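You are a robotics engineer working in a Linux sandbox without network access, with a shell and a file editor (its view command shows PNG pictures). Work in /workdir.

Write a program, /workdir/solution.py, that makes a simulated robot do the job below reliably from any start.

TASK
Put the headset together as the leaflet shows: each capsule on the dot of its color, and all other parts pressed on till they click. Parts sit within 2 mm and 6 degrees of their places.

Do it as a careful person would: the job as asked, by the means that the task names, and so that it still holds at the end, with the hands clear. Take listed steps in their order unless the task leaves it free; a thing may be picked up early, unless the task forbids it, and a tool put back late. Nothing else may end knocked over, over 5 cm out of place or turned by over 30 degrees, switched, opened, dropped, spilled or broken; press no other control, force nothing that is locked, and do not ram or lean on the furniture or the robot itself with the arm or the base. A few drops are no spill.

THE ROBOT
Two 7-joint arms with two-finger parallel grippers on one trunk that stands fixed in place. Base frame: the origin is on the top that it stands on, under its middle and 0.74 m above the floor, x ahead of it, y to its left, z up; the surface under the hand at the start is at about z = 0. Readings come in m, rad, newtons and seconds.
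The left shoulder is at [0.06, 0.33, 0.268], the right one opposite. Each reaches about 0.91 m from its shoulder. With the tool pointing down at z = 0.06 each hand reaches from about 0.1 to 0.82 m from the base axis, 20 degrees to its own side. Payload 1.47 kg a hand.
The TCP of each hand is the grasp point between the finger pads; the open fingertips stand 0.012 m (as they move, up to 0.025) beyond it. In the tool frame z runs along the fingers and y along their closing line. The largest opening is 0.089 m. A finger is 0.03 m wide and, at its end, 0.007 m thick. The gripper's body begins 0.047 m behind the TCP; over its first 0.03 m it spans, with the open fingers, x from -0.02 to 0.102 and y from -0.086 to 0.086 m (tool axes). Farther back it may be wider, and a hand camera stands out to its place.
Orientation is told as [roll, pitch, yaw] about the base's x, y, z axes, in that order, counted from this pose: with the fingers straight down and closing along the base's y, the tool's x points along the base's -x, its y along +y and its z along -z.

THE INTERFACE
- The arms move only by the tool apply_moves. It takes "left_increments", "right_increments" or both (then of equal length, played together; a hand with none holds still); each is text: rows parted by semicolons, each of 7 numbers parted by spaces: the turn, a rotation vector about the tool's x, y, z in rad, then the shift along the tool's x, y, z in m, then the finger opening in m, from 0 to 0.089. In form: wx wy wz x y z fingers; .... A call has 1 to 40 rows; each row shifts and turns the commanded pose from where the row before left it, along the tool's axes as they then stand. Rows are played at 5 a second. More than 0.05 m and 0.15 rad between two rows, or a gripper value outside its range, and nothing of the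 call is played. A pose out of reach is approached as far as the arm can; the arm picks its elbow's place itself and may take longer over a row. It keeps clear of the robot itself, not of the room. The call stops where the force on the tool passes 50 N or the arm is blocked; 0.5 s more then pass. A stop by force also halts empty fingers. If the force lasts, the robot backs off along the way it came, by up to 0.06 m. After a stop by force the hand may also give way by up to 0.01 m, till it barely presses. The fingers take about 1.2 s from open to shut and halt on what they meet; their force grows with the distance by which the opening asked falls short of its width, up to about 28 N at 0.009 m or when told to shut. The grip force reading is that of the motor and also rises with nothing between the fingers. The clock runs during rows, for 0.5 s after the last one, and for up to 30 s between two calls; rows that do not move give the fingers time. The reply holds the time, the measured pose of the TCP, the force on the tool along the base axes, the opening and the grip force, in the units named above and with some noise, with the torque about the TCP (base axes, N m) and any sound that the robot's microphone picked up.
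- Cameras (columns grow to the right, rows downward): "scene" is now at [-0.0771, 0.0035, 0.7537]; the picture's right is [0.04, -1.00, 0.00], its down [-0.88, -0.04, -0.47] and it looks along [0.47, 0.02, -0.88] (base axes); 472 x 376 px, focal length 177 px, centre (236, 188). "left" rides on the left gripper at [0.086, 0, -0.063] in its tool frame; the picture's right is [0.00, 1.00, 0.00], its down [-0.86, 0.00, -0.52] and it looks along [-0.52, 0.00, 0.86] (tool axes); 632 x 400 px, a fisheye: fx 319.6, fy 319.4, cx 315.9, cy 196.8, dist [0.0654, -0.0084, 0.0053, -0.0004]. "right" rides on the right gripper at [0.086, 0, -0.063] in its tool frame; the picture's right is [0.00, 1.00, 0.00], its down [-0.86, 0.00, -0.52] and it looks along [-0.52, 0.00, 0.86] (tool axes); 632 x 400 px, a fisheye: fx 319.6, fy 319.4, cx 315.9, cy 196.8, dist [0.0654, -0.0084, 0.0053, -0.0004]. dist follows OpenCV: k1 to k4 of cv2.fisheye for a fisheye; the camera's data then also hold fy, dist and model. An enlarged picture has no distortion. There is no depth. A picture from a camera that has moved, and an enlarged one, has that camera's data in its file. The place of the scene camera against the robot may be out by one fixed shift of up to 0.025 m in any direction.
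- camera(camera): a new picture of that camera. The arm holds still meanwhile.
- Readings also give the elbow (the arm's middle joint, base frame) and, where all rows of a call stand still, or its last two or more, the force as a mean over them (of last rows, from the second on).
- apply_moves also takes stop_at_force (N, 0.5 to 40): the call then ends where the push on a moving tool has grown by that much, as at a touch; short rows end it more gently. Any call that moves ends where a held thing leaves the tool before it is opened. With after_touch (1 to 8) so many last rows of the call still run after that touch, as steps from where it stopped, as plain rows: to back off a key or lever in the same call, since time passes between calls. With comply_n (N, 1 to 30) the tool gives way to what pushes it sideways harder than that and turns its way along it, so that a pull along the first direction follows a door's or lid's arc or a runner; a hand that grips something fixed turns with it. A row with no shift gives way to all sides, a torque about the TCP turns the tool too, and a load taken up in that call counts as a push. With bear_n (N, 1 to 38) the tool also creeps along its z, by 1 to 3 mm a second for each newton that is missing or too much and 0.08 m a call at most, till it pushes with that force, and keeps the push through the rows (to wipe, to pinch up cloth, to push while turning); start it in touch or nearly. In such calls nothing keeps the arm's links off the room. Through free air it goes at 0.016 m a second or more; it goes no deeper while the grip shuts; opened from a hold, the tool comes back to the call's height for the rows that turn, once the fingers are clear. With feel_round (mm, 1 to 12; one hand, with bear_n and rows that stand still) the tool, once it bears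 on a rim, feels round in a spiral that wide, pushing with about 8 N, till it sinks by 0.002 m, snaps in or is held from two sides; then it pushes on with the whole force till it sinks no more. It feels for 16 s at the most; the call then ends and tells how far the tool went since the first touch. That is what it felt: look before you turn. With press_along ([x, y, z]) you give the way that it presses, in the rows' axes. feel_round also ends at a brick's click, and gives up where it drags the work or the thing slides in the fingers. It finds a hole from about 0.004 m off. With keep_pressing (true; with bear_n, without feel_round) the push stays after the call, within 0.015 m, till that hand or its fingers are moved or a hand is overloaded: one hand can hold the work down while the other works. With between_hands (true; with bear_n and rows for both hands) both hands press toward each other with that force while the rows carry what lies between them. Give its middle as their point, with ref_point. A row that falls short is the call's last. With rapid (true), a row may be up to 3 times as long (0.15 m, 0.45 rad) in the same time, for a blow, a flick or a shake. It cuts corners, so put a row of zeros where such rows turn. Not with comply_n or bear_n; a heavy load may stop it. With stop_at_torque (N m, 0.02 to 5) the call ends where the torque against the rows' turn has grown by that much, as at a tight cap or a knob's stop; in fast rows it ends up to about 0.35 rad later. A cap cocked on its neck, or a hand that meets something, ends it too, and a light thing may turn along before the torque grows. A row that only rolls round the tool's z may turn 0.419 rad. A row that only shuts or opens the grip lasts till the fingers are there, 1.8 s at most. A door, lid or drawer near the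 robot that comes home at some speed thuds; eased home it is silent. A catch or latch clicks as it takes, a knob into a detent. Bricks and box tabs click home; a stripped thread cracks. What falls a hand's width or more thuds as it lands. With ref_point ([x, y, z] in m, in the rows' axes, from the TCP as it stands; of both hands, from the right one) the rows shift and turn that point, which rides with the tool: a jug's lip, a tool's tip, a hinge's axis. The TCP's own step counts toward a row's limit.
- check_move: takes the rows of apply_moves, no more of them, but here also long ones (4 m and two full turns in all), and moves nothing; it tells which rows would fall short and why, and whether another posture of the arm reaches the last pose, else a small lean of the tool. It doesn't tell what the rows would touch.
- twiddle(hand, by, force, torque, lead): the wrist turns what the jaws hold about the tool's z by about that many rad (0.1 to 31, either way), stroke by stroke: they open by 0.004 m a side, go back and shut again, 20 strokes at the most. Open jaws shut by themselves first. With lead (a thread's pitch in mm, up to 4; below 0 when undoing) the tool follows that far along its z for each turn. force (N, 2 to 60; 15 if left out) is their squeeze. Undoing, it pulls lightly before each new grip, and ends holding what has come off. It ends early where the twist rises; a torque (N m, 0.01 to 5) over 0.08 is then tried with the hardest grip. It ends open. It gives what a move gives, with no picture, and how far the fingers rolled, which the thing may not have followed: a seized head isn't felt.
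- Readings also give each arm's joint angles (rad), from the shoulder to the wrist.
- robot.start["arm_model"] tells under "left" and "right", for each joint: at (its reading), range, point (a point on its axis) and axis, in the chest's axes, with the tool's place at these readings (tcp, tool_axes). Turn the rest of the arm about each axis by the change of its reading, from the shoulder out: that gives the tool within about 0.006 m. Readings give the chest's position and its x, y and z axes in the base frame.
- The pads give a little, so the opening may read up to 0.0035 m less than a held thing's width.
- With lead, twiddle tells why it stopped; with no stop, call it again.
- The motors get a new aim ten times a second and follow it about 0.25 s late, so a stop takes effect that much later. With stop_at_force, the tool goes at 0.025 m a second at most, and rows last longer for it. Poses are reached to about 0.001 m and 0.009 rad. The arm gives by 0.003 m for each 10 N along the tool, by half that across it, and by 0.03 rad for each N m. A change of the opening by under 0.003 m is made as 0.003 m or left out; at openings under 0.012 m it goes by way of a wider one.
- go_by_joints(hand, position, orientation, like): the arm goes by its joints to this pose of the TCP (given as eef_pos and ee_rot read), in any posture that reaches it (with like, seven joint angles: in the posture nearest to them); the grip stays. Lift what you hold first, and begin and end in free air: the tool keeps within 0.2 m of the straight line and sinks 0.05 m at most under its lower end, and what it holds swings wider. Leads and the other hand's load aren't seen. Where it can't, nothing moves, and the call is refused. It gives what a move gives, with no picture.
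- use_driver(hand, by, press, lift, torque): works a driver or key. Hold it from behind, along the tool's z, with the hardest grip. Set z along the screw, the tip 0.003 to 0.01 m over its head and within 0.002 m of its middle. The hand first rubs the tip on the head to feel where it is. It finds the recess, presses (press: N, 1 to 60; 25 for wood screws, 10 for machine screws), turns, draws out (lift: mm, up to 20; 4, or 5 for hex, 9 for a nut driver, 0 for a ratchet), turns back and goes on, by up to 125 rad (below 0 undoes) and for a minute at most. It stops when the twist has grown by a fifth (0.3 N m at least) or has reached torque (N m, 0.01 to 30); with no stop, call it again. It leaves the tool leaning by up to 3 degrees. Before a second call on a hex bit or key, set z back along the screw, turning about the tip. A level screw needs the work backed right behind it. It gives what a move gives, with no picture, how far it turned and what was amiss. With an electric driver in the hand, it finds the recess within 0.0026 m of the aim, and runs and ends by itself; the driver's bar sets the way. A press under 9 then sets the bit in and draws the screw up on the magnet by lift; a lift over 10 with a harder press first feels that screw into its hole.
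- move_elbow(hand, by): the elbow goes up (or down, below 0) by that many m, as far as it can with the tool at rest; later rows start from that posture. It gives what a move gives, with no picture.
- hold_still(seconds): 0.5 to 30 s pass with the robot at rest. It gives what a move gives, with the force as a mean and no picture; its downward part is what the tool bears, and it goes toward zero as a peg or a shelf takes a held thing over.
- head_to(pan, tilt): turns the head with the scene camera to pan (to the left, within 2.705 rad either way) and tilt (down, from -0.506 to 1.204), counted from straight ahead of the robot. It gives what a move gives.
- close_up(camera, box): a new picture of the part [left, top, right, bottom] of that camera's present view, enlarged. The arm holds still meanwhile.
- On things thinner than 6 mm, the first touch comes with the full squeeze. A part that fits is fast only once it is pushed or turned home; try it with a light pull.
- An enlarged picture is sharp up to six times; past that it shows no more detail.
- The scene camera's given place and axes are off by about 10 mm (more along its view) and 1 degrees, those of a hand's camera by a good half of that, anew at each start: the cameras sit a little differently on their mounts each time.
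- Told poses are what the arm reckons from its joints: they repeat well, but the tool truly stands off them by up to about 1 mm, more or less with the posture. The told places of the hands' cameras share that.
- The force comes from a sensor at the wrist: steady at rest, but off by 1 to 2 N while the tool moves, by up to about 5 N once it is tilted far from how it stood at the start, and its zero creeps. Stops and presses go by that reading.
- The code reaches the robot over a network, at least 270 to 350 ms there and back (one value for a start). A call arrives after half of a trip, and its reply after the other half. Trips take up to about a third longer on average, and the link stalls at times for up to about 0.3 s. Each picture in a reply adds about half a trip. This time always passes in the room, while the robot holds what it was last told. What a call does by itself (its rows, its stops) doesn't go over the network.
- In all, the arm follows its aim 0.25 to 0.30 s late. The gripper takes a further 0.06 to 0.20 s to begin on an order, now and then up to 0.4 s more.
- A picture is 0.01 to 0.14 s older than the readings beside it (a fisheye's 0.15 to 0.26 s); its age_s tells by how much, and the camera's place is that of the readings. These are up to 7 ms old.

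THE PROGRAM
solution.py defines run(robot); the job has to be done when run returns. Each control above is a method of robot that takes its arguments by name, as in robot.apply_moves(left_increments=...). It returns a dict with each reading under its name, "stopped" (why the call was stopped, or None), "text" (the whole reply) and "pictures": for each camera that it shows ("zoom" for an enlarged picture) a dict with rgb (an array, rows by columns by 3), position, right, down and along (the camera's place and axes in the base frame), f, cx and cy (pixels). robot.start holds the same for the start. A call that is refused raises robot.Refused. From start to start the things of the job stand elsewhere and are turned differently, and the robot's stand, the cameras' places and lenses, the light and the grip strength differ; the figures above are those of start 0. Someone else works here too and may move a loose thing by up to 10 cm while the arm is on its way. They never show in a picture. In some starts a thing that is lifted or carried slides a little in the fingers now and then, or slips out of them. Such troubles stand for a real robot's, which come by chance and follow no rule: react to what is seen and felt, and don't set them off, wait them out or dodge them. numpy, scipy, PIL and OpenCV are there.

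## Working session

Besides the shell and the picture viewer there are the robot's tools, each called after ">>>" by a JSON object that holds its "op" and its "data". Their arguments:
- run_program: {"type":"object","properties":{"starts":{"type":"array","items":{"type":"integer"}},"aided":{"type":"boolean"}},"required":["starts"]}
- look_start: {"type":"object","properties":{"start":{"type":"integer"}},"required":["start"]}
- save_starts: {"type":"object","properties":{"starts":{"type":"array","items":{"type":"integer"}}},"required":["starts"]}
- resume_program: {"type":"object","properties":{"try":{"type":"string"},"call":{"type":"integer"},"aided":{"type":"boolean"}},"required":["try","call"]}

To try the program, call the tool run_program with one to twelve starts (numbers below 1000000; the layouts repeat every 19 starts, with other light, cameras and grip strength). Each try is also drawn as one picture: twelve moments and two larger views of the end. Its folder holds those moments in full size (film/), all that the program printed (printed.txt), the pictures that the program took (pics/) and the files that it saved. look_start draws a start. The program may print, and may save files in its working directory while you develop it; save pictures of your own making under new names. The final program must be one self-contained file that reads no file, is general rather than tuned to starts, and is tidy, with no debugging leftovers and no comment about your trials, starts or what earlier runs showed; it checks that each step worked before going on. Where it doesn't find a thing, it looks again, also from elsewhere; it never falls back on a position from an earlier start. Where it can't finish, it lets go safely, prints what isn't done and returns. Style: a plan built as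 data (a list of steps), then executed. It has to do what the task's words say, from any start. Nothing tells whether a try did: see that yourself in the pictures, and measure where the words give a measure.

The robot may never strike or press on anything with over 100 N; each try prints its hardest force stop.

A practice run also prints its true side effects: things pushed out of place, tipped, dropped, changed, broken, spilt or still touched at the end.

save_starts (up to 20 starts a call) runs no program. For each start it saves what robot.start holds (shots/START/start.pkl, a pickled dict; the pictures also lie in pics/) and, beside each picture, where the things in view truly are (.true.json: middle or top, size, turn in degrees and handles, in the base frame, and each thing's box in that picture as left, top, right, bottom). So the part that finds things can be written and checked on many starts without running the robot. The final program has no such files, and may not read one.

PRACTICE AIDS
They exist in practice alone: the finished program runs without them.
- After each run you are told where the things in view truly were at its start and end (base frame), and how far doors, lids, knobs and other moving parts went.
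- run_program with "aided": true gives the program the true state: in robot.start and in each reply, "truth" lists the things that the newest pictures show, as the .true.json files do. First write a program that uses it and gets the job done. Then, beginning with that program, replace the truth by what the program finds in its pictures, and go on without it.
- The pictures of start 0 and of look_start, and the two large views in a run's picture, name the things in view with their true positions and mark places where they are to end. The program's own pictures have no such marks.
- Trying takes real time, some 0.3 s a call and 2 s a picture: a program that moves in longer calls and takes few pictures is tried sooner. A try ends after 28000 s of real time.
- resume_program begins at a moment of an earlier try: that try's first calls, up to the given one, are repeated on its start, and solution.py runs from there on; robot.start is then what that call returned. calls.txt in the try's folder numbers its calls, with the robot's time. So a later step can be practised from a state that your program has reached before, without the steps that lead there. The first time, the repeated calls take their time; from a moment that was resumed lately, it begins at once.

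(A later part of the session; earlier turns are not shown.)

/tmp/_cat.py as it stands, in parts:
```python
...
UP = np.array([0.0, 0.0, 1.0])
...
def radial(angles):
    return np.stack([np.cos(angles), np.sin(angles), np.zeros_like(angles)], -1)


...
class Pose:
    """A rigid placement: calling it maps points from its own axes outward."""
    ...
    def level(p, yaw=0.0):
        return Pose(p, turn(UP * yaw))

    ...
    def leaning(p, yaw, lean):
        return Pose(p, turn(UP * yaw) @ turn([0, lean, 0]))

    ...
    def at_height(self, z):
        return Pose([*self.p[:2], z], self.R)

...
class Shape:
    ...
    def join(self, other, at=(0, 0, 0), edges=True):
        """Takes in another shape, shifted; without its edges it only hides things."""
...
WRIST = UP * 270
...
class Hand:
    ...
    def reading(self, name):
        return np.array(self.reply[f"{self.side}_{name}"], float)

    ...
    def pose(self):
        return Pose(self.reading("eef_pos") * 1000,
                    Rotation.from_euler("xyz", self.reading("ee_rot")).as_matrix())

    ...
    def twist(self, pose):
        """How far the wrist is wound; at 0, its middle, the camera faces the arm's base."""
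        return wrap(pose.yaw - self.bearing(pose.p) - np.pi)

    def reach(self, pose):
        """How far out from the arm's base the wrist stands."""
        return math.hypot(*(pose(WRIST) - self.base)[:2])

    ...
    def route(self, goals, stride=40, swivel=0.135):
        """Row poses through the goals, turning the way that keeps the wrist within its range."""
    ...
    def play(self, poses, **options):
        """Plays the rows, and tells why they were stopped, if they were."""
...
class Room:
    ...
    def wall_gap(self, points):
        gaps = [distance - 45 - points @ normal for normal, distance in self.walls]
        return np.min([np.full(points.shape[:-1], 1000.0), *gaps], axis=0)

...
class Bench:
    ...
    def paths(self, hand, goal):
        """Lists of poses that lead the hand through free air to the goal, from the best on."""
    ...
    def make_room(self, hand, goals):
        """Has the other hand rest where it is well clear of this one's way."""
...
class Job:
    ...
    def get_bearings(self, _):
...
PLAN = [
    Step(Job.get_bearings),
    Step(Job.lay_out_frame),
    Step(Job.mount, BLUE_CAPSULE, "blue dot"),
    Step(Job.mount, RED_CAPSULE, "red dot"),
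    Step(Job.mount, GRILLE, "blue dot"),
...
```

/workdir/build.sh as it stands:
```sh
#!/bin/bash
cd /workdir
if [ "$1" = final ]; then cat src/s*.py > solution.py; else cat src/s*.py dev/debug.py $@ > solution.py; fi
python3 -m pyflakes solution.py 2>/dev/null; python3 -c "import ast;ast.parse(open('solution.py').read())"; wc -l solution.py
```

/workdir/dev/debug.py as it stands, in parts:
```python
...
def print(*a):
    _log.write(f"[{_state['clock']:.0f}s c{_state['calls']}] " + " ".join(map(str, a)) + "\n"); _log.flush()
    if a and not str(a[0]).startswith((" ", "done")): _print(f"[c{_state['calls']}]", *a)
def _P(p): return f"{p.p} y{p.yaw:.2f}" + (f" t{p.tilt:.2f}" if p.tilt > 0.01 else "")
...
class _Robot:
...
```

View /workdir/runs/042_start77/film.png

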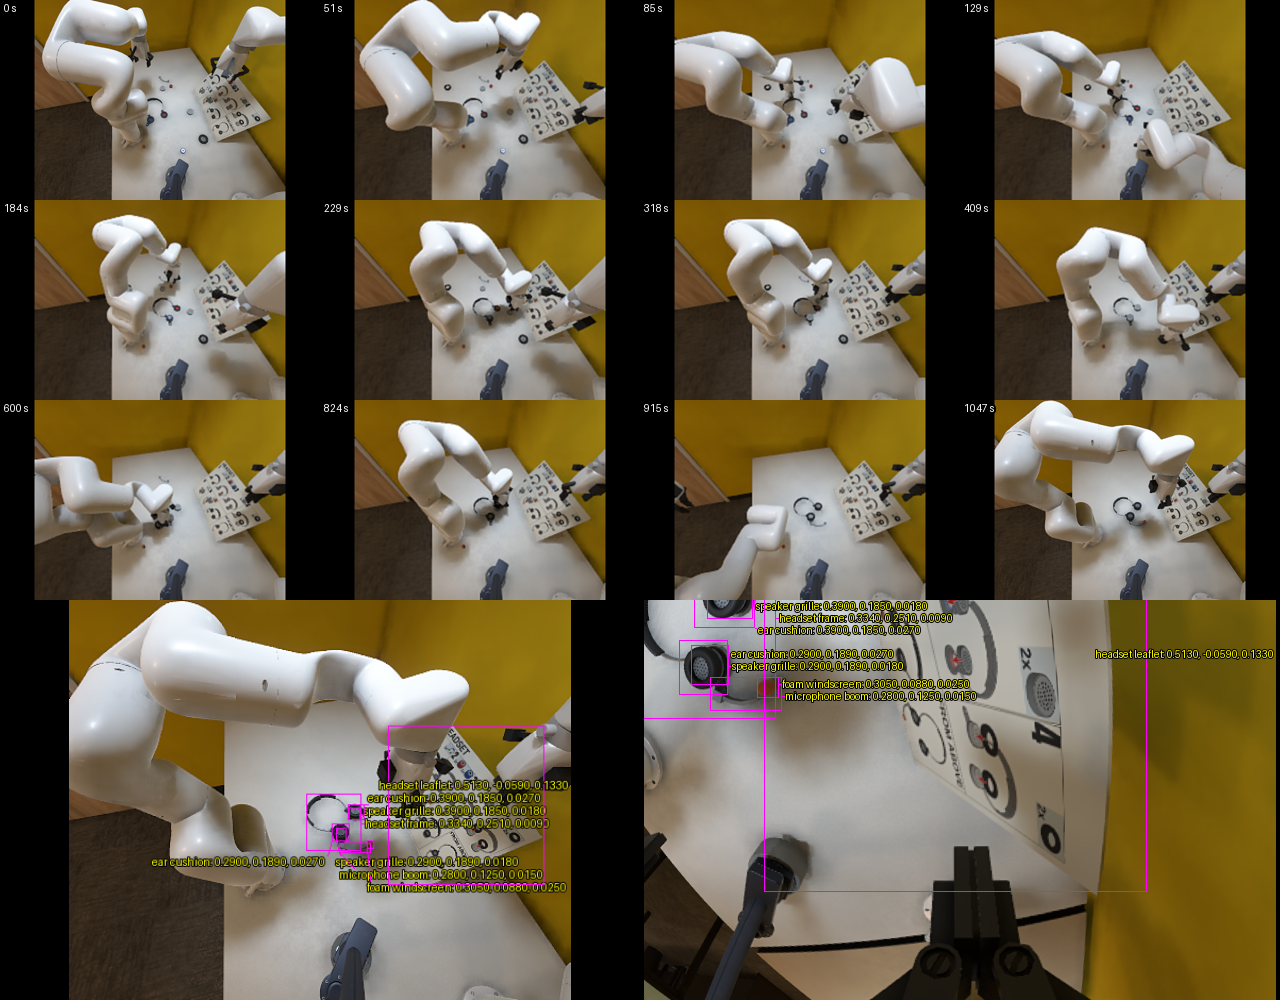

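```bash
cd /workdir; ls dev; grep -l "pickle\|resume" dev/x*.py; sed -n 1,66p runs/042_start77/log.txt | grep -v "guess\|fit \|found\|kept\|missing" | cut -c1-200; sed -n 70,84p runs/042_start77/calls.txt
```

```text
bun.py
bundle.py
c1.py
c2.py
c3.py
c4.py
c5.py
c6.py
c7.py
c8.py
c9.py
cal.py
cal_table.pkl
dbg.py
dbg_000.png
dbg_001.png
dbg_002.png
dbg_003.png
dbg_004.png
dbg_005.png
debug.py
dimfit.py
e1.py
e2.py
e3.py
e4.py
e5.py
e6.py
ed.py
edge.py
exam.py
fake.py
fall.py
far.py
fr.pkl
g1.py
g2.py
g3.py
g4.py
g5.py
g6.py
g7.py
hgt.py
kin.py
layouts.py
lib.py
m1_arm.py
meas.py
ov.py
par_all.pkl
par_frame.pkl
par_r.pkl
pm.py
r1.py
r2.py
r3.py
r4.py
r5.py
r6.py
r7.py
rooms.pkl
shapes0.py
sl.py
stu.py
sv.py
t1.py
t2.py
t3.py
t4.py
t5.py
t6.py
t7.py
t8.py
t9.py
unused.py
v1_geom.py
v2_fit.py
x1.py
x10.py
x11.py
x12.py
x13.py
x14.py
x2.py
x20.py
x21.py
x22.py
x23.py
x24.py
x25.py
x3.py
x4.py
x5.py
x6.py
x7.py
x8.py
x9.py
zoom.py
dev/x4.py
[3s c3]    picture 0 left [421.4 482.7 259.1] y0.00 open 40.0
[3s c3]    camera left [-81.9  -0.6  57.4]
[7s c6]    picture 1 right [492.9  16.  313. ] y0.00 open 40.4
[7s c6]    camera right [-88.3  -5.2  64.2]
[7s c6] done: get bearings
[26s c11]    picture 2 left [330.  330.  299.9] y-1.54 t0.20 open 88.8
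[51s c19]    picture 3 left [426.  196.8 299.7] y-1.89 t0.20 open 88.8
[58s c23]    picture 4 left [569.6 329.8 300. ] y-1.55 t0.54 open 88.8
[64s c27]    picture 5 right [255.2   6.9 300.3] y-2.89 t0.20 open 88.4
[64s c27]  shift frame from [247.1 264.9   0. ] y-0.63
[64s c27]  pick frame [247.1 264.9   0. ] y-0.63
[85s c30]   approach left cost 0.1 [340.4 392.4  28.2] y2.51 twist -0.9 reach 287
[87s c32]    picture 6 left [340.3 392.4  73.2] y2.51 open 26.8
[93s c34]    sink 5 N -> False at -0.4 [340.9 392.3  27.8] clicks 0 F[0.4 0.1 0.2]
[94s c35]    fingers 0 -> 13.2 27.8 N
[95s c36]    fingers 0 -> 12.8 28.0 N
[95s c37]    picture 7 left [340.9 392.3  27.9] y2.51 open 12.8
[98s c38]  put down frame near [327.1 184.9   0. ] y-0.11
[102s c41]   approach left cost 0.0 [341.8 341.   27.9] y3.06 twist -0.1 reach 283
[107s c42]     ! 19 (left hand): the force on the tool changed by as much as was asked | heard None
[107s c42]    sink 4 N -> True at 1.0 [342.9 341.9  27.9] clicks 0 F[ 0.3  0.  -0.4]
[111s c44] done: lay out frame
[111s c44]  pick blue capsule [141.9  22.2  -0. ] y0.00
[115s c47]   approach right cost 0.4 [141.9  22.2  35.1] y-2.62 twist -0.8 reach 362
[117s c49]    picture 8 right [141.4  22.5  79.6] y-2.62 open 41.6
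[122s c51]    sink 5 N -> False at -0.4 [140.   20.9  34.7] clicks 0 F[-0.3  0.3  0.1]
[124s c52]    fingers 16 -> 28.0 28.1 N
[125s c53]    fingers 16 -> 28.0 28.1 N
[125s c54]    picture 9 right [140.   20.9  34.8] y-2.62 open 28.0
[128s c55]  place blue capsule onto the blue dot
[143s c63]   approach right cost 0.1 [277.6 190.6  39.9] y-1.94 twist 0.0 reach 564
[143s c64]    picture 10 right [267.4 162.2  85.8] y-1.94 open 27.6
[143s c64]     load q0.74/260 shift [-0.2 -0.  -0. ] tilt 0.01
[149s c66]    sink 5 N -> False at 0.2 [281.6 188.9  56.1] clicks 0 F[0.1 0.6 0.4]
[153s c69]    lined up [ 0.   0.3 -0.1]
[155s c70]    sink 4 N -> False at 0.2 [281.1 188.4  40.1] clicks 0 F[-0.3  0.2  1. ]
[159s c72]  press blue capsule onto the blue dot
[163s c76]   approach right cost 0.1 [281.5 187.9  51.4] y-1.90 twist 0.1 reach 563
[164s c78]    picture 11 right [272.4 159.3  96.3] y-1.90 open 20.4
70 155.4 s apply_moves
71 156.6 s apply_moves
72 158.7 s apply_moves
73 159.4 s check_move
74 160.4 s apply_moves
75 161.5 s apply_moves
76 162.9 s apply_moves
77 164.1 s apply_moves
78 164.4 s close_up
79 166.2 s check_move
80 168.2 s apply_moves
81 172.2 s apply_moves
82 173.1 s check_move
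83 177.3 s apply_moves
84 180.0 s apply_moves
```

```bash
cd /workdir; cat > dev/x26.py <<'E'


def swivel(h):
    S = h.base + UP*268; W = h.pose(WRIST); E = h.reading("elbow")*1000
    a = (W-S)/np.linalg.norm(W-S); side = np.cross(UP, a); side /= np.linalg.norm(side); top = np.cross(a, side)
    return math.degrees(math.atan2((E-S)@side, (E-S)@top))
def say(tag, h, room):
    E = h.reading("elbow")*1000
    print(f" {tag} {_P(h.pose)} reach {h.reach(h.pose):.0f} tw {h.twist(h.pose):.1f} E{E} sw {swivel(h):.0f} wall {room.wall_gap(E)+45:.0f} est {room.wall_gap(h.elbow(h.pose))+45:.0f} j{h.reading('joint angles')}")
def run(robot):
    robot = _Robot(robot)
    job = Job(robot, PLAN); job.get_bearings(None); b = job.bench; l, r = b.hands; room = b.room
    print(" walls", room.walls)
    say("start", r, room)
    def go(goal):
        ps = b.paths(r, goal)
        if not ps: print(" no path"); return
        b.make_room(r, ps[0])
        poses = r.route(ps[0])
        for i in range(0, len(poses), 3):
            st = r.play(poses[i:i+3]); say("  ", r, room)
            if st: break
    def elbow(by):
        r.reply = robot.move_elbow(hand="right", by=by); say(f"elbow {by}", r, room); print(" ", r.reply["text"][:200].replace("\n", " | "))
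    go(Pose.leaning([255, 7, 300], -2.89, 0.2))
    go(Pose.level([141, 22, 80], -2.62))
    go(Pose.level([267, 162, 86], -1.94))
    go(Pose.level([210, -70, 330], -2.09))
    elbow(0.1)
    go(Pose.level([210, -70, 330], -2.09))
    elbow(0.1)
    go(Pose.level([320, -180, 330], -2.62))
    elbow(0.1)
    go(Pose.leaning([255, 7, 330], -1.29, 0.54))
    elbow(0.1)
    go(Pose.level([267, 162, 86], -1.94))
    go(Pose.level([210, -70, 330], -2.09))
    go(Pose.level([320, -180, 330], -2.62))
E
./build.sh dev/x26.py
```

```text
2010 solution.py
```

>>> {"op": "run_program", "data": {"starts": [77]}}

```text
start 77: the program ran to its end; ended at 91 s after 54 calls; force stops 0; side effects: none; picture: runs/043_start77/film.png
truly, at the start (base frame, m): headset frame middle [0.277, 0.321, 0.009], turned -36.0 degrees; blue speaker capsule middle [0.139, 0.021, 0.009], turned -130.0 degrees; red speaker capsule middle [0.542, 0.321, 0.009], turned 3.0 degrees; speaker grille middle [0.486, 0.367, 0.008], turned 60.0 degrees; ear cushion middle [0.345, 0.619, 0.008], turned 86.0 degrees; speaker grille middle [0.403, 0.089, 0.008], turned 59.0 degrees; ear cushion middle [0.267, -0.056, 0.008], turned -79.0 degrees; microphone boom middle [0.584, 0.413, 0.012], turned -40.0 degrees; foam windscreen middle [0.038, 0.229, 0.012], turned -171.0 degrees; headset leaflet middle [0.513, -0.059, 0.133], turned -138.0 degrees
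truly, at the end (base frame, m): headset frame middle [0.277, 0.321, 0.009], turned -36.0 degrees; blue speaker capsule middle [0.139, 0.021, 0.009], turned -130.0 degrees; red speaker capsule middle [0.542, 0.321, 0.009], turned 3.0 degrees; speaker grille middle [0.486, 0.367, 0.008], turned 60.0 degrees; ear cushion middle [0.345, 0.619, 0.008], turned 86.0 degrees; speaker grille middle [0.403, 0.089, 0.008], turned 59.0 degrees; ear cushion middle [0.267, -0.056, 0.008], turned -79.0 degrees; microphone boom middle [0.584, 0.413, 0.012], turned -40.0 degrees; foam windscreen middle [0.038, 0.229, 0.012], turned -171.0 degrees; headset leaflet middle [0.513, -0.059, 0.133], turned -138.0 degrees
```

```bash
cd /workdir; cut -c1-220 runs/043_start77/log.txt | sed 's/\[[0-9]*s c[0-9]*\] *//; s/  */ /g'
```

```text
picture 0 left [421.4 482.7 259.1] y0.00 open 40.0
camera left [-81.9 -0.6 57.4]
picture 1 right [493. 16. 313.] y0.00 open 40.4
camera right [-88.3 -5.2 64.3]
walls [(array([ 0.7, -0.7, 0. ]), np.float64(560.0))]
start [493. 16. 313.] y0.00 reach 554 tw 2.5 E[ 169.1 -262. 536. ] sw -5 wall 254 est 269 j[ 0.4 0.3 0.3 1.5 -0.1 1.4 -2.4]
[471.5 15.1 312.3] y-0.26 t0.02 reach 540 tw 2.2 E[ 154.8 -267.2 543.1] sw -4 wall 260 est 272 j[ 0.5 0.2 0.3 1.5 -0. 1.4 -2.1]
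[438.8 14. 313.2] y-0.65 t0.04 reach 513 tw 1.8 E[ 128.9 -278.9 553.2] sw -2 wall 270 est 276 j[ 0.5 0.1 0.3 1.7 0. 1.4 -1.8]
[406.5 12.7 313.3] y-1.05 t0.07 reach 483 tw 1.3 E[ 101.9 -292.1 560. ] sw -0 wall 279 est 279 j[ 0.5 0. 0.3 1.8 0.1 1.3 -1.4]
[373.6 11.9 313.2] y-1.45 t0.10 reach 447 tw 0.9 E[ 69.1 -309. 565. ] sw 2 wall 290 est 281 j[ 0.5 -0.1 0.3 1.9 0.1 1.3 -1. ]
[341.8 9.6 312.9] y-1.84 t0.13 reach 411 tw 0.4 E[ 35. -324.9 565. ] sw 5 wall 302 est 280 j[ 0.5 -0.2 0.3 2.1 0.1 1.2 -0.5]
[308.9 9.2 313.1] y-2.23 t0.16 reach 379 tw -0.0 E[ 0.1 -336.8 559. ] sw 10 wall 318 est 273 j[ 0.5 -0.4 0.4 2.2 0.2 1.2 -0.1]
[277.3 7.8 312. ] y-2.62 t0.18 reach 359 tw -0.5 E[ -32.1 -343.1 551. ] sw 16 wall 335 est 262 j[ 0.4 -0.5 0.5 2.2 0.2 1.2 0.3]
[254.4 7.6 300.7] y-2.89 t0.20 reach 355 tw -0.8 E[ -52.2 -342. 543.1] sw 22 wall 350 est 253 j[ 0.4 -0.5 0.6 2.3 0.2 1.2 0.6]
[178.4 16.7 301.2] y-2.71 t0.07 reach 353 tw -0.8 E[ -53.9 -359. 540.9] sw 22 wall 339 est 245 j[ 0.5 -0.5 0.6 2.2 0.3 1.3 0.6]
[141.1 21.9 226.8] y-2.62 t0.01 reach 363 tw -0.8 E[ -40.9 -353.9 547.1] sw 20 wall 334 est 250 j[ 0.6 -0.5 0.7 2.4 0.3 1.2 0.5]
[140.6 22.3 117.3] y-2.62 reach 361 tw -0.8 E[ 0.8 -318. 560. ] sw 12 wall 331 est 272 j[ 0.5 -0.3 0.8 2.6 0.3 0.8 0.6]
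[141.5 21.7 79.6] y-2.62 reach 361 tw -0.8 E[ 34.1 -296. 562.8] sw 7 wall 323 est 286 j[ 0.5 -0.1 0.9 2.6 0.2 0.6 0.7]
[184.2 69.2 86.5] y-2.39 reach 416 tw -0.5 E[ 102.1 -269.1 556. ] sw -5 wall 296 est 307 j[ 0.4 0.1 0.9 2.4 -0.1 0.7 0.6]
[246.5 138. 85.4] y-2.06 reach 506 tw -0.1 E[ 182.9 -228.1 519. ] sw -19 wall 269 est 334 j[ 0.5 0.4 0.8 2.1 -0.4 0.8 0.4]
[266. 162.4 86.3] y-1.94 reach 532 tw 0.0 E[ 199.9 -216. 503.9] sw -22 wall 266 est 340 j[ 0.5 0.5 0.8 1.9 -0.5 0.9 0.3]
[265.6 161.7 190.3] y-1.94 reach 531 tw 0.0 E[ 163.9 -241. 531.8] sw -17 wall 273 est 326 j[ 0.4 0.3 0.9 1.8 -0.3 1.1 0.2]
[266.5 163. 295.7] y-1.94 reach 532 tw 0.0 E[ 144.9 -249. 541. ] sw -14 wall 280 est 323 j[ 0.4 0.3 0.9 1.6 -0.2 1.3 0.1]
[248.1 84.5 330.1] y-1.98 reach 455 tw 0.0 E[ 47.9 -293.2 563. ] sw 7 wall 316 est 292 j[ 0.2 -0.1 0.8 1.8 0.1 1.4 -0.1]
[218.6 -31.3 329.6] y-2.06 t0.01 reach 335 tw -0.0 E[ -75. -341.1 532.9] sw 25 wall 367 est 253 j[ 0.3 -0.6 0.6 2.2 0.3 1.5 -0.3]
[209.7 -69.4 331.2] y-2.09 reach 302 tw 0.0 E[ -98.1 -356. 519. ] sw 27 wall 372 est 248 j[ 0.3 -0.7 0.5 2.3 0.3 1.5 -0.4]
elbow 0.1 [210.3 -70.3 330.6] y-2.09 reach 302 tw 0.0 E[ -50. -402. 535.] sw 13 wall 306 est 248 j[ 0.7 -0.6 0.3 2.3 0.1 1.5 -0.2]
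clock: 57.7 | left_eef_pos: [0.1638, 0.7162, 0.3298] | left_ee_rot: [0.003, 0.002, -1.833] | left_ft_force: [0.6, 0.0, 0.0] | left_torque: [0.01, 0.1, -0.01] | left_width: 0.04 | left_gripper_force: 0.2 | lef
[209.8 -68.8 330.2] y-2.09 reach 302 tw 0.0 E[ -51.9 -403.1 534. ] sw 13 wall 306 est 247 j[ 0.7 -0.6 0.3 2.3 0.1 1.5 -0.2]
elbow 0.1 [209.8 -68.9 330.2] y-2.09 reach 302 tw 0.0 E[ -51.9 -403.1 534. ] sw 13 wall 306 est 247 j[ 0.7 -0.6 0.3 2.3 0.1 1.5 -0.2]
clock: 60.4 | left_eef_pos: [0.1638, 0.7161, 0.3298] | left_ee_rot: [0.003, 0.002, -1.833] | left_ft_force: [0.5, -0.1, 0.0] | left_torque: [0.02, 0.08, -0.01] | left_width: 0.04 | left_gripper_force: 0.1 | l
[ 264.8 -125.7 329.6] y-2.36 reach 289 tw -0.0 E[ -62. -397. 531.] sw 8 wall 317 est 279 j[ 0.6 -0.7 0.2 2.3 0.1 1.5 -0.1]
[ 320.3 -179.6 331.2] y-2.62 reach 301 tw -0.0 E[ -54.9 -379.1 538. ] sw 3 wall 325 est 310 j[ 0.4 -0.6 0.1 2.3 0. 1.5 -0. ]
elbow 0.1 [ 319.9 -179.3 331.1] y-2.62 reach 300 tw -0.0 E[ -54.9 -379.1 538. ] sw 3 wall 325 est 310 j[ 0.4 -0.6 0.1 2.3 0. 1.5 -0. ]
clock: 64.5 | left_eef_pos: [0.1639, 0.7161, 0.3298] | left_ee_rot: [0.003, 0.002, -1.833] | left_ft_force: [0.6, 0.0, -0.1] | left_torque: [0.01, 0.1, -0.01] | left_width: 0.04 | left_gripper_force: 0.1 | le
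[ 308.4 -144.7 330.6] y-2.37 t0.09 reach 285 tw 0.1 E[ -62.9 -395. 531. ] sw 4 wall 320 est 299 j[ 0.5 -0.7 0.1 2.3 0.1 1.4 -0.2]
[290.5 -94.9 331.6] y-2.02 t0.25 reach 267 tw 0.3 E[ -61.1 -421.1 524.1] sw 2 wall 300 est 289 j[ 0.7 -0.7 0. 2.4 0.1 1.2 -0.5]
[272.8 -44.1 331.1] y-1.65 t0.39 reach 274 tw 0.6 E[ -34.9 -437.2 529. ] sw -3 wall 270 est 286 j[ 0.8 -0.7 -0. 2.4 0.2 1.1 -0.8]
[255.7 7.6 331.4] y-1.29 t0.55 reach 311 tw 0.8 E[ 9. -429.8 544.1] sw -9 wall 245 est 287 j[ 1. -0.6 -0.2 2.4 0.4 1. -1.2]
[254.5 6.7 329.8] y-1.29 t0.54 reach 309 tw 0.8 E[ 8.1 -431. 543.1] sw -9 wall 244 est 287 j[ 1. -0.6 -0.2 2.4 0.4 1. -1.1]
elbow 0.1 [254.6 6.8 330. ] y-1.29 t0.54 reach 309 tw 0.8 E[ 8.1 -431. 543.1] sw -9 wall 244 est 287 j[ 1. -0.6 -0.2 2.4 0.4 1. -1.1]
clock: 72.7 | left_eef_pos: [0.1638, 0.7161, 0.3298] | left_ee_rot: [0.003, 0.002, -1.833] | left_ft_force: [0.7, -0.1, 0.0] | left_torque: [0.02, 0.1, -0.01] | left_width: 0.04 | left_gripper_force: 0.0 | le
[258.5 50.5 330.3] y-1.47 t0.38 reach 349 tw 0.6 E[ 20.1 -385. 558. ] sw -0 wall 269 est 269 j[ 1. -0.4 0. 2.3 0.3 1. -0.8]
[263.3 118.2 330.3] y-1.76 t0.16 reach 451 tw 0.2 E[ 68. -301.8 564.1] sw 1 wall 296 est 290 j[ 0.9 -0.1 0.2 1.9 0.1 1.2 -0.3]
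[266.1 161.7 294.5] y-1.94 reach 534 tw 0.0 E[ 112.1 -235.2 544.9] sw -3 wall 313 est 324 j[ 1. 0.2 0.2 1.6 -0. 1.3 0. ]
[267.1 162.9 190.8] y-1.94 reach 532 tw 0.0 E[ 121. -223.9 540. ] sw -4 wall 315 est 326 j[ 0.9 0.2 0.2 1.9 -0.1 1. 0. ]
[266.7 161.1 85.3] y-1.94 reach 534 tw 0.0 E[ 139.1 -189. 518.1] sw -5 wall 327 est 340 j[ 1. 0.4 0.2 2. -0.1 0.8 0. ]
[266.2 160.5 190.9] y-1.94 reach 533 tw 0.0 E[ 119.1 -223.1 540.1] sw -3 wall 317 est 327 j[ 1. 0.2 0.2 1.8 -0.1 1.1 0. ]
[267.2 161. 294.6] y-1.94 reach 534 tw 0.0 E[ 110.8 -236.2 546.2] sw -3 wall 313 est 323 j[ 1. 0.2 0.2 1.6 -0. 1.3 0. ]
[247.5 84.1 330.7] y-1.99 reach 456 tw 0.0 E[ 66.8 -301. 564. ] sw 1 wall 297 est 292 j[ 0.9 -0.1 0.2 1.8 0. 1.4 -0. ]
[219.8 -30.7 330.1] y-2.06 reach 338 tw -0.0 E[ 0.8 -397.1 551.8] sw 4 wall 274 est 255 j[ 0.9 -0.5 0.1 2.2 0.1 1.4 -0.1]
[209.6 -69.9 330. ] y-2.09 reach 301 tw -0.0 E[ -21.1 -426.1 537.9] sw 5 wall 268 est 248 j[ 0.9 -0.6 0.1 2.3 0.1 1.5 -0.1]
[ 265.1 -125.2 329.7] y-2.36 reach 291 tw -0.0 E[ -36. -424. 534.2] sw 0 wall 280 est 279 j[ 0.8 -0.6 0. 2.3 0. 1.5 -0. ]
[ 320. -179.6 330.9] y-2.62 reach 299 tw -0.0 E[ -36.2 -412.9 537.1] sw -5 wall 288 est 310 j[ 0.7 -0.6 -0.1 2.3 -0.1 1.5 0.1]
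```

```bash
cd /workdir; cat > dev/x27.py <<'E'


def swivel(h):
    S = h.base + UP*268; W = h.pose(WRIST); E = h.reading("elbow")*1000
    a = (W-S)/np.linalg.norm(W-S); side = np.cross(UP, a); side /= np.linalg.norm(side); top = np.cross(a, side)
    return math.degrees(math.atan2((E-S)@side, (E-S)@top))
N = radial(math.radians(-46))
def say(tag, h):
    E = h.reading("elbow")*1000
    print(f" {tag} {h.pose.p.round()} r{h.reach(h.pose):.0f} E{E.round()} sw {swivel(h):.0f} wall {560 - E@N:.0f} est {560-h.elbow(h.pose)@N:.0f} j", " ".join(f"{v:.2f}" for v in h.reading('joint angles')[:3]))
    return 560 - E@N
def run(robot):
    robot = _Robot(robot)
    r = Hand.__new__(Hand); r.robot, r.side, r.reply = robot, "right", robot.start
    r.asked = r.opening; r.base = np.array([60., -330, 0]); r.wrist_sense = -1; r.clicks, r.shunned, r.load = 0, [], None
    say("start", r)
    def elbow(by):
        r.reply = robot.move_elbow(hand="right", by=by); return say(f"ELBOW {by}", r)
    def go(*goals, guard=200):
        poses = r.route(goals)
        for i in range(0, len(poses), 2):
            st = r.play(poses[i:i+2])
            if say("  ", r) < guard: elbow(0.2)
            if st: break
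    a = Pose.level([272, 159, 330], -1.90); b = Pose.level([210, -70, 330], -2.09); c = Pose.level([320, -180, 330], -2.62)
    go(a, b, c)
    go(Pose.leaning([255, 7, 330], -1.29, 0.54))
    go(a, a.at_height(96))
    elbow(0.2)
    go(a, b, c)
E
./build.sh dev/x27.py
```

```text
2002 solution.py
```

>>> {"op": "resume_program", "data": {"try": "042_start77", "call": 78}}

```text
start 77: the program ran to its end; ended at 216 s after 40 calls; force stops 0; side effects: none; picture: runs/044_start77/film.png
truly, at the start (base frame, m): headset frame middle [0.277, 0.321, 0.009], turned -36.0 degrees; blue speaker capsule middle [0.139, 0.021, 0.009], turned -130.0 degrees; red speaker capsule middle [0.542, 0.321, 0.009], turned 3.0 degrees; speaker grille middle [0.486, 0.367, 0.008], turned 60.0 degrees; ear cushion middle [0.345, 0.619, 0.008], turned 86.0 degrees; speaker grille middle [0.403, 0.089, 0.008], turned 59.0 degrees; ear cushion middle [0.267, -0.056, 0.008], turned -79.0 degrees; microphone boom middle [0.584, 0.413, 0.012], turned -40.0 degrees; foam windscreen middle [0.038, 0.229, 0.012], turned -171.0 degrees; headset leaflet middle [0.513, -0.059, 0.133], turned -138.0 degrees
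truly, at the end (base frame, m): headset frame middle [0.327, 0.249, 0.009], turned -4.0 degrees; blue speaker capsule middle [0.281, 0.188, 0.014], turned -99.0 degrees; red speaker capsule middle [0.542, 0.321, 0.009], turned 3.0 degrees; speaker grille middle [0.486, 0.367, 0.008], turned 60.0 degrees; ear cushion middle [0.345, 0.619, 0.008], turned 86.0 degrees; speaker grille middle [0.403, 0.089, 0.008], turned 59.0 degrees; ear cushion middle [0.267, -0.056, 0.008], turned -79.0 degrees; microphone boom middle [0.584, 0.413, 0.012], turned -40.0 degrees; foam windscreen middle [0.038, 0.229, 0.012], turned -171.0 degrees; headset leaflet middle [0.513, -0.059, 0.133], turned -138.0 degrees
```

```bash
cd /workdir; cut -c1-220 runs/044_start77/log.txt | sed 's/\[[0-9]*s c[0-9]*\] *//; s/  */ /g'
```

```text
start [272. 160. 96.] r535 E[ 34. -147. 501.] sw 26 wall 430 est 338 j -1.21 -0.55 2.29
[272. 159. 175.] r533 E[ 35. -179. 523.] sw 22 wall 407 est 327 j -1.12 -0.42 2.16
[272. 159. 251.] r534 E[ 45. -200. 535.] sw 19 wall 385 est 322 j -1.11 -0.34 2.13
[272. 159. 331.] r534 E[ 49. -202. 537.] sw 20 wall 381 est 324 j -1.12 -0.33 2.09
[252. 83. 330.] r455 E[ 112. -321. 561.] sw -11 wall 251 est 291 j -0.88 0.18 2.11
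[230. 7. 330.] r377 E[ 147. -411. 541.] sw -27 wall 162 est 265 j -1.05 0.52 2.38
ELBOW 0.2 [230. 7. 330.] r378 E[ 89. -395. 557.] sw -13 wall 214 est 266 j -1.48 0.39 2.69
[210. -70. 330.] r299 E[ 90. -477. 525.] sw -21 wall 154 est 247 j -1.51 0.69 2.73
ELBOW 0.2 [210. -70. 330.] r300 E[ 71. -471. 530.] sw -17 wall 172 est 247 j -1.62 0.66 2.81
[ 265. -125. 330.] r289 E[ 62. -495. 515.] sw -25 wall 161 est 279 j -1.70 0.74 2.70
ELBOW 0.2 [ 265. -125. 330.] r290 E[ -10. -449. 532.] sw -7 wall 244 est 278 j -2.15 0.66 3.00
[ 320. -181. 330.] r299 E[ 9. -469. 526.] sw -20 wall 216 est 311 j -2.06 0.68 2.75
[ 308. -146. 331.] r283 E[ 14. -483. 519.] sw -20 wall 203 est 300 j -1.98 0.73 2.78
[ 296. -113. 330.] r269 E[ 27. -500. 510.] sw -23 wall 182 est 293 j -1.88 0.78 2.76
ELBOW 0.2 [ 297. -113. 330.] r270 E[ 6. -485. 517.] sw -18 wall 207 est 293 j -2.00 0.75 2.83
[284. -78. 330.] r268 E[ 34. -501. 511.] sw -23 wall 176 est 287 j -1.84 0.78 2.75
ELBOW 0.2 [284. -78. 330.] r268 E[ 14. -488. 516.] sw -18 wall 199 est 287 j -1.95 0.75 2.83
[273. -44. 331.] r274 E[ 47. -500. 512.] sw -25 wall 168 est 286 j -1.77 0.77 2.71
ELBOW 0.2 [273. -44. 330.] r274 E[ -16. -456. 527.] sw -9 wall 243 est 286 j -2.16 0.69 3.00
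[261. -10. 330.] r294 E[ 30. -467. 531.] sw -17 wall 203 est 287 j -1.91 0.65 2.81
[255. 7. 330.] r311 E[ 58. -466. 533.] sw -22 wall 185 est 287 j -1.76 0.63 2.69
ELBOW 0.2 [255. 7. 331.] r310 E[ 33. -450. 539.] sw -15 wall 213 est 287 j -1.93 0.59 2.82
[259. 50. 330.] r350 E[ 54. -406. 556.] sw -9 wall 230 est 269 j -1.84 0.43 2.86
[265. 94. 331.] r414 E[ 74. -345. 565.] sw -5 wall 260 est 277 j -1.72 0.21 2.83
[270. 137. 329.] r492 E[ 84. -268. 558.] sw 1 wall 309 est 305 j -1.69 -0.05 2.82
[273. 159. 292.] r532 E[ 79. -223. 545.] sw 8 wall 345 est 321 j -1.49 -0.21 2.59
[272. 159. 213.] r534 E[ 75. -208. 539.] sw 10 wall 358 est 324 j -1.45 -0.27 2.56
[272. 159. 135.] r532 E[ 75. -185. 528.] sw 11 wall 375 est 331 j -1.49 -0.35 2.60
[273. 159. 96.] r535 E[ 78. -168. 517.] sw 12 wall 385 est 337 j -1.53 -0.42 2.66
ELBOW 0.2 [272. 159. 96.] r534 E[ 78. -168. 517.] sw 12 wall 385 est 337 j -1.53 -0.42 2.66
[272. 158. 173.] r532 E[ 74. -199. 535.] sw 10 wall 365 est 326 j -1.46 -0.30 2.57
[272. 159. 253.] r533 E[ 78. -218. 543.] sw 8 wall 349 est 322 j -1.48 -0.23 2.59
[272. 160. 330.] r534 E[ 77. -219. 544.] sw 9 wall 349 est 324 j -1.46 -0.23 2.53
[252. 83. 330.] r455 E[ 88. -311. 564.] sw -4 wall 275 est 292 j -1.33 0.10 2.51
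[230. 6. 330.] r376 E[ 92. -398. 556.] sw -14 wall 210 est 265 j -1.46 0.40 2.67
[210. -70. 330.] r300 E[ 83. -474. 528.] sw -20 wall 161 est 247 j -1.55 0.67 2.76
ELBOW 0.2 [211. -69. 330.] r302 E[ 50. -462. 535.] sw -12 wall 193 est 248 j -1.74 0.63 2.89
[ 264. -126. 330.] r289 E[ 55. -492. 518.] sw -24 wall 168 est 279 j -1.74 0.73 2.72
ELBOW 0.2 [ 264. -126. 330.] r289 E[ 33. -479. 524.] sw -18 wall 193 est 278 j -1.86 0.70 2.81
[ 321. -180. 331.] r301 E[ 31. -488. 519.] sw -27 wall 188 est 311 j -1.90 0.72 2.65
ELBOW 0.2 [ 320. -179. 330.] r301 E[ -17. -436. 535.] sw -11 wall 258 est 310 j -2.29 0.63 2.91
```

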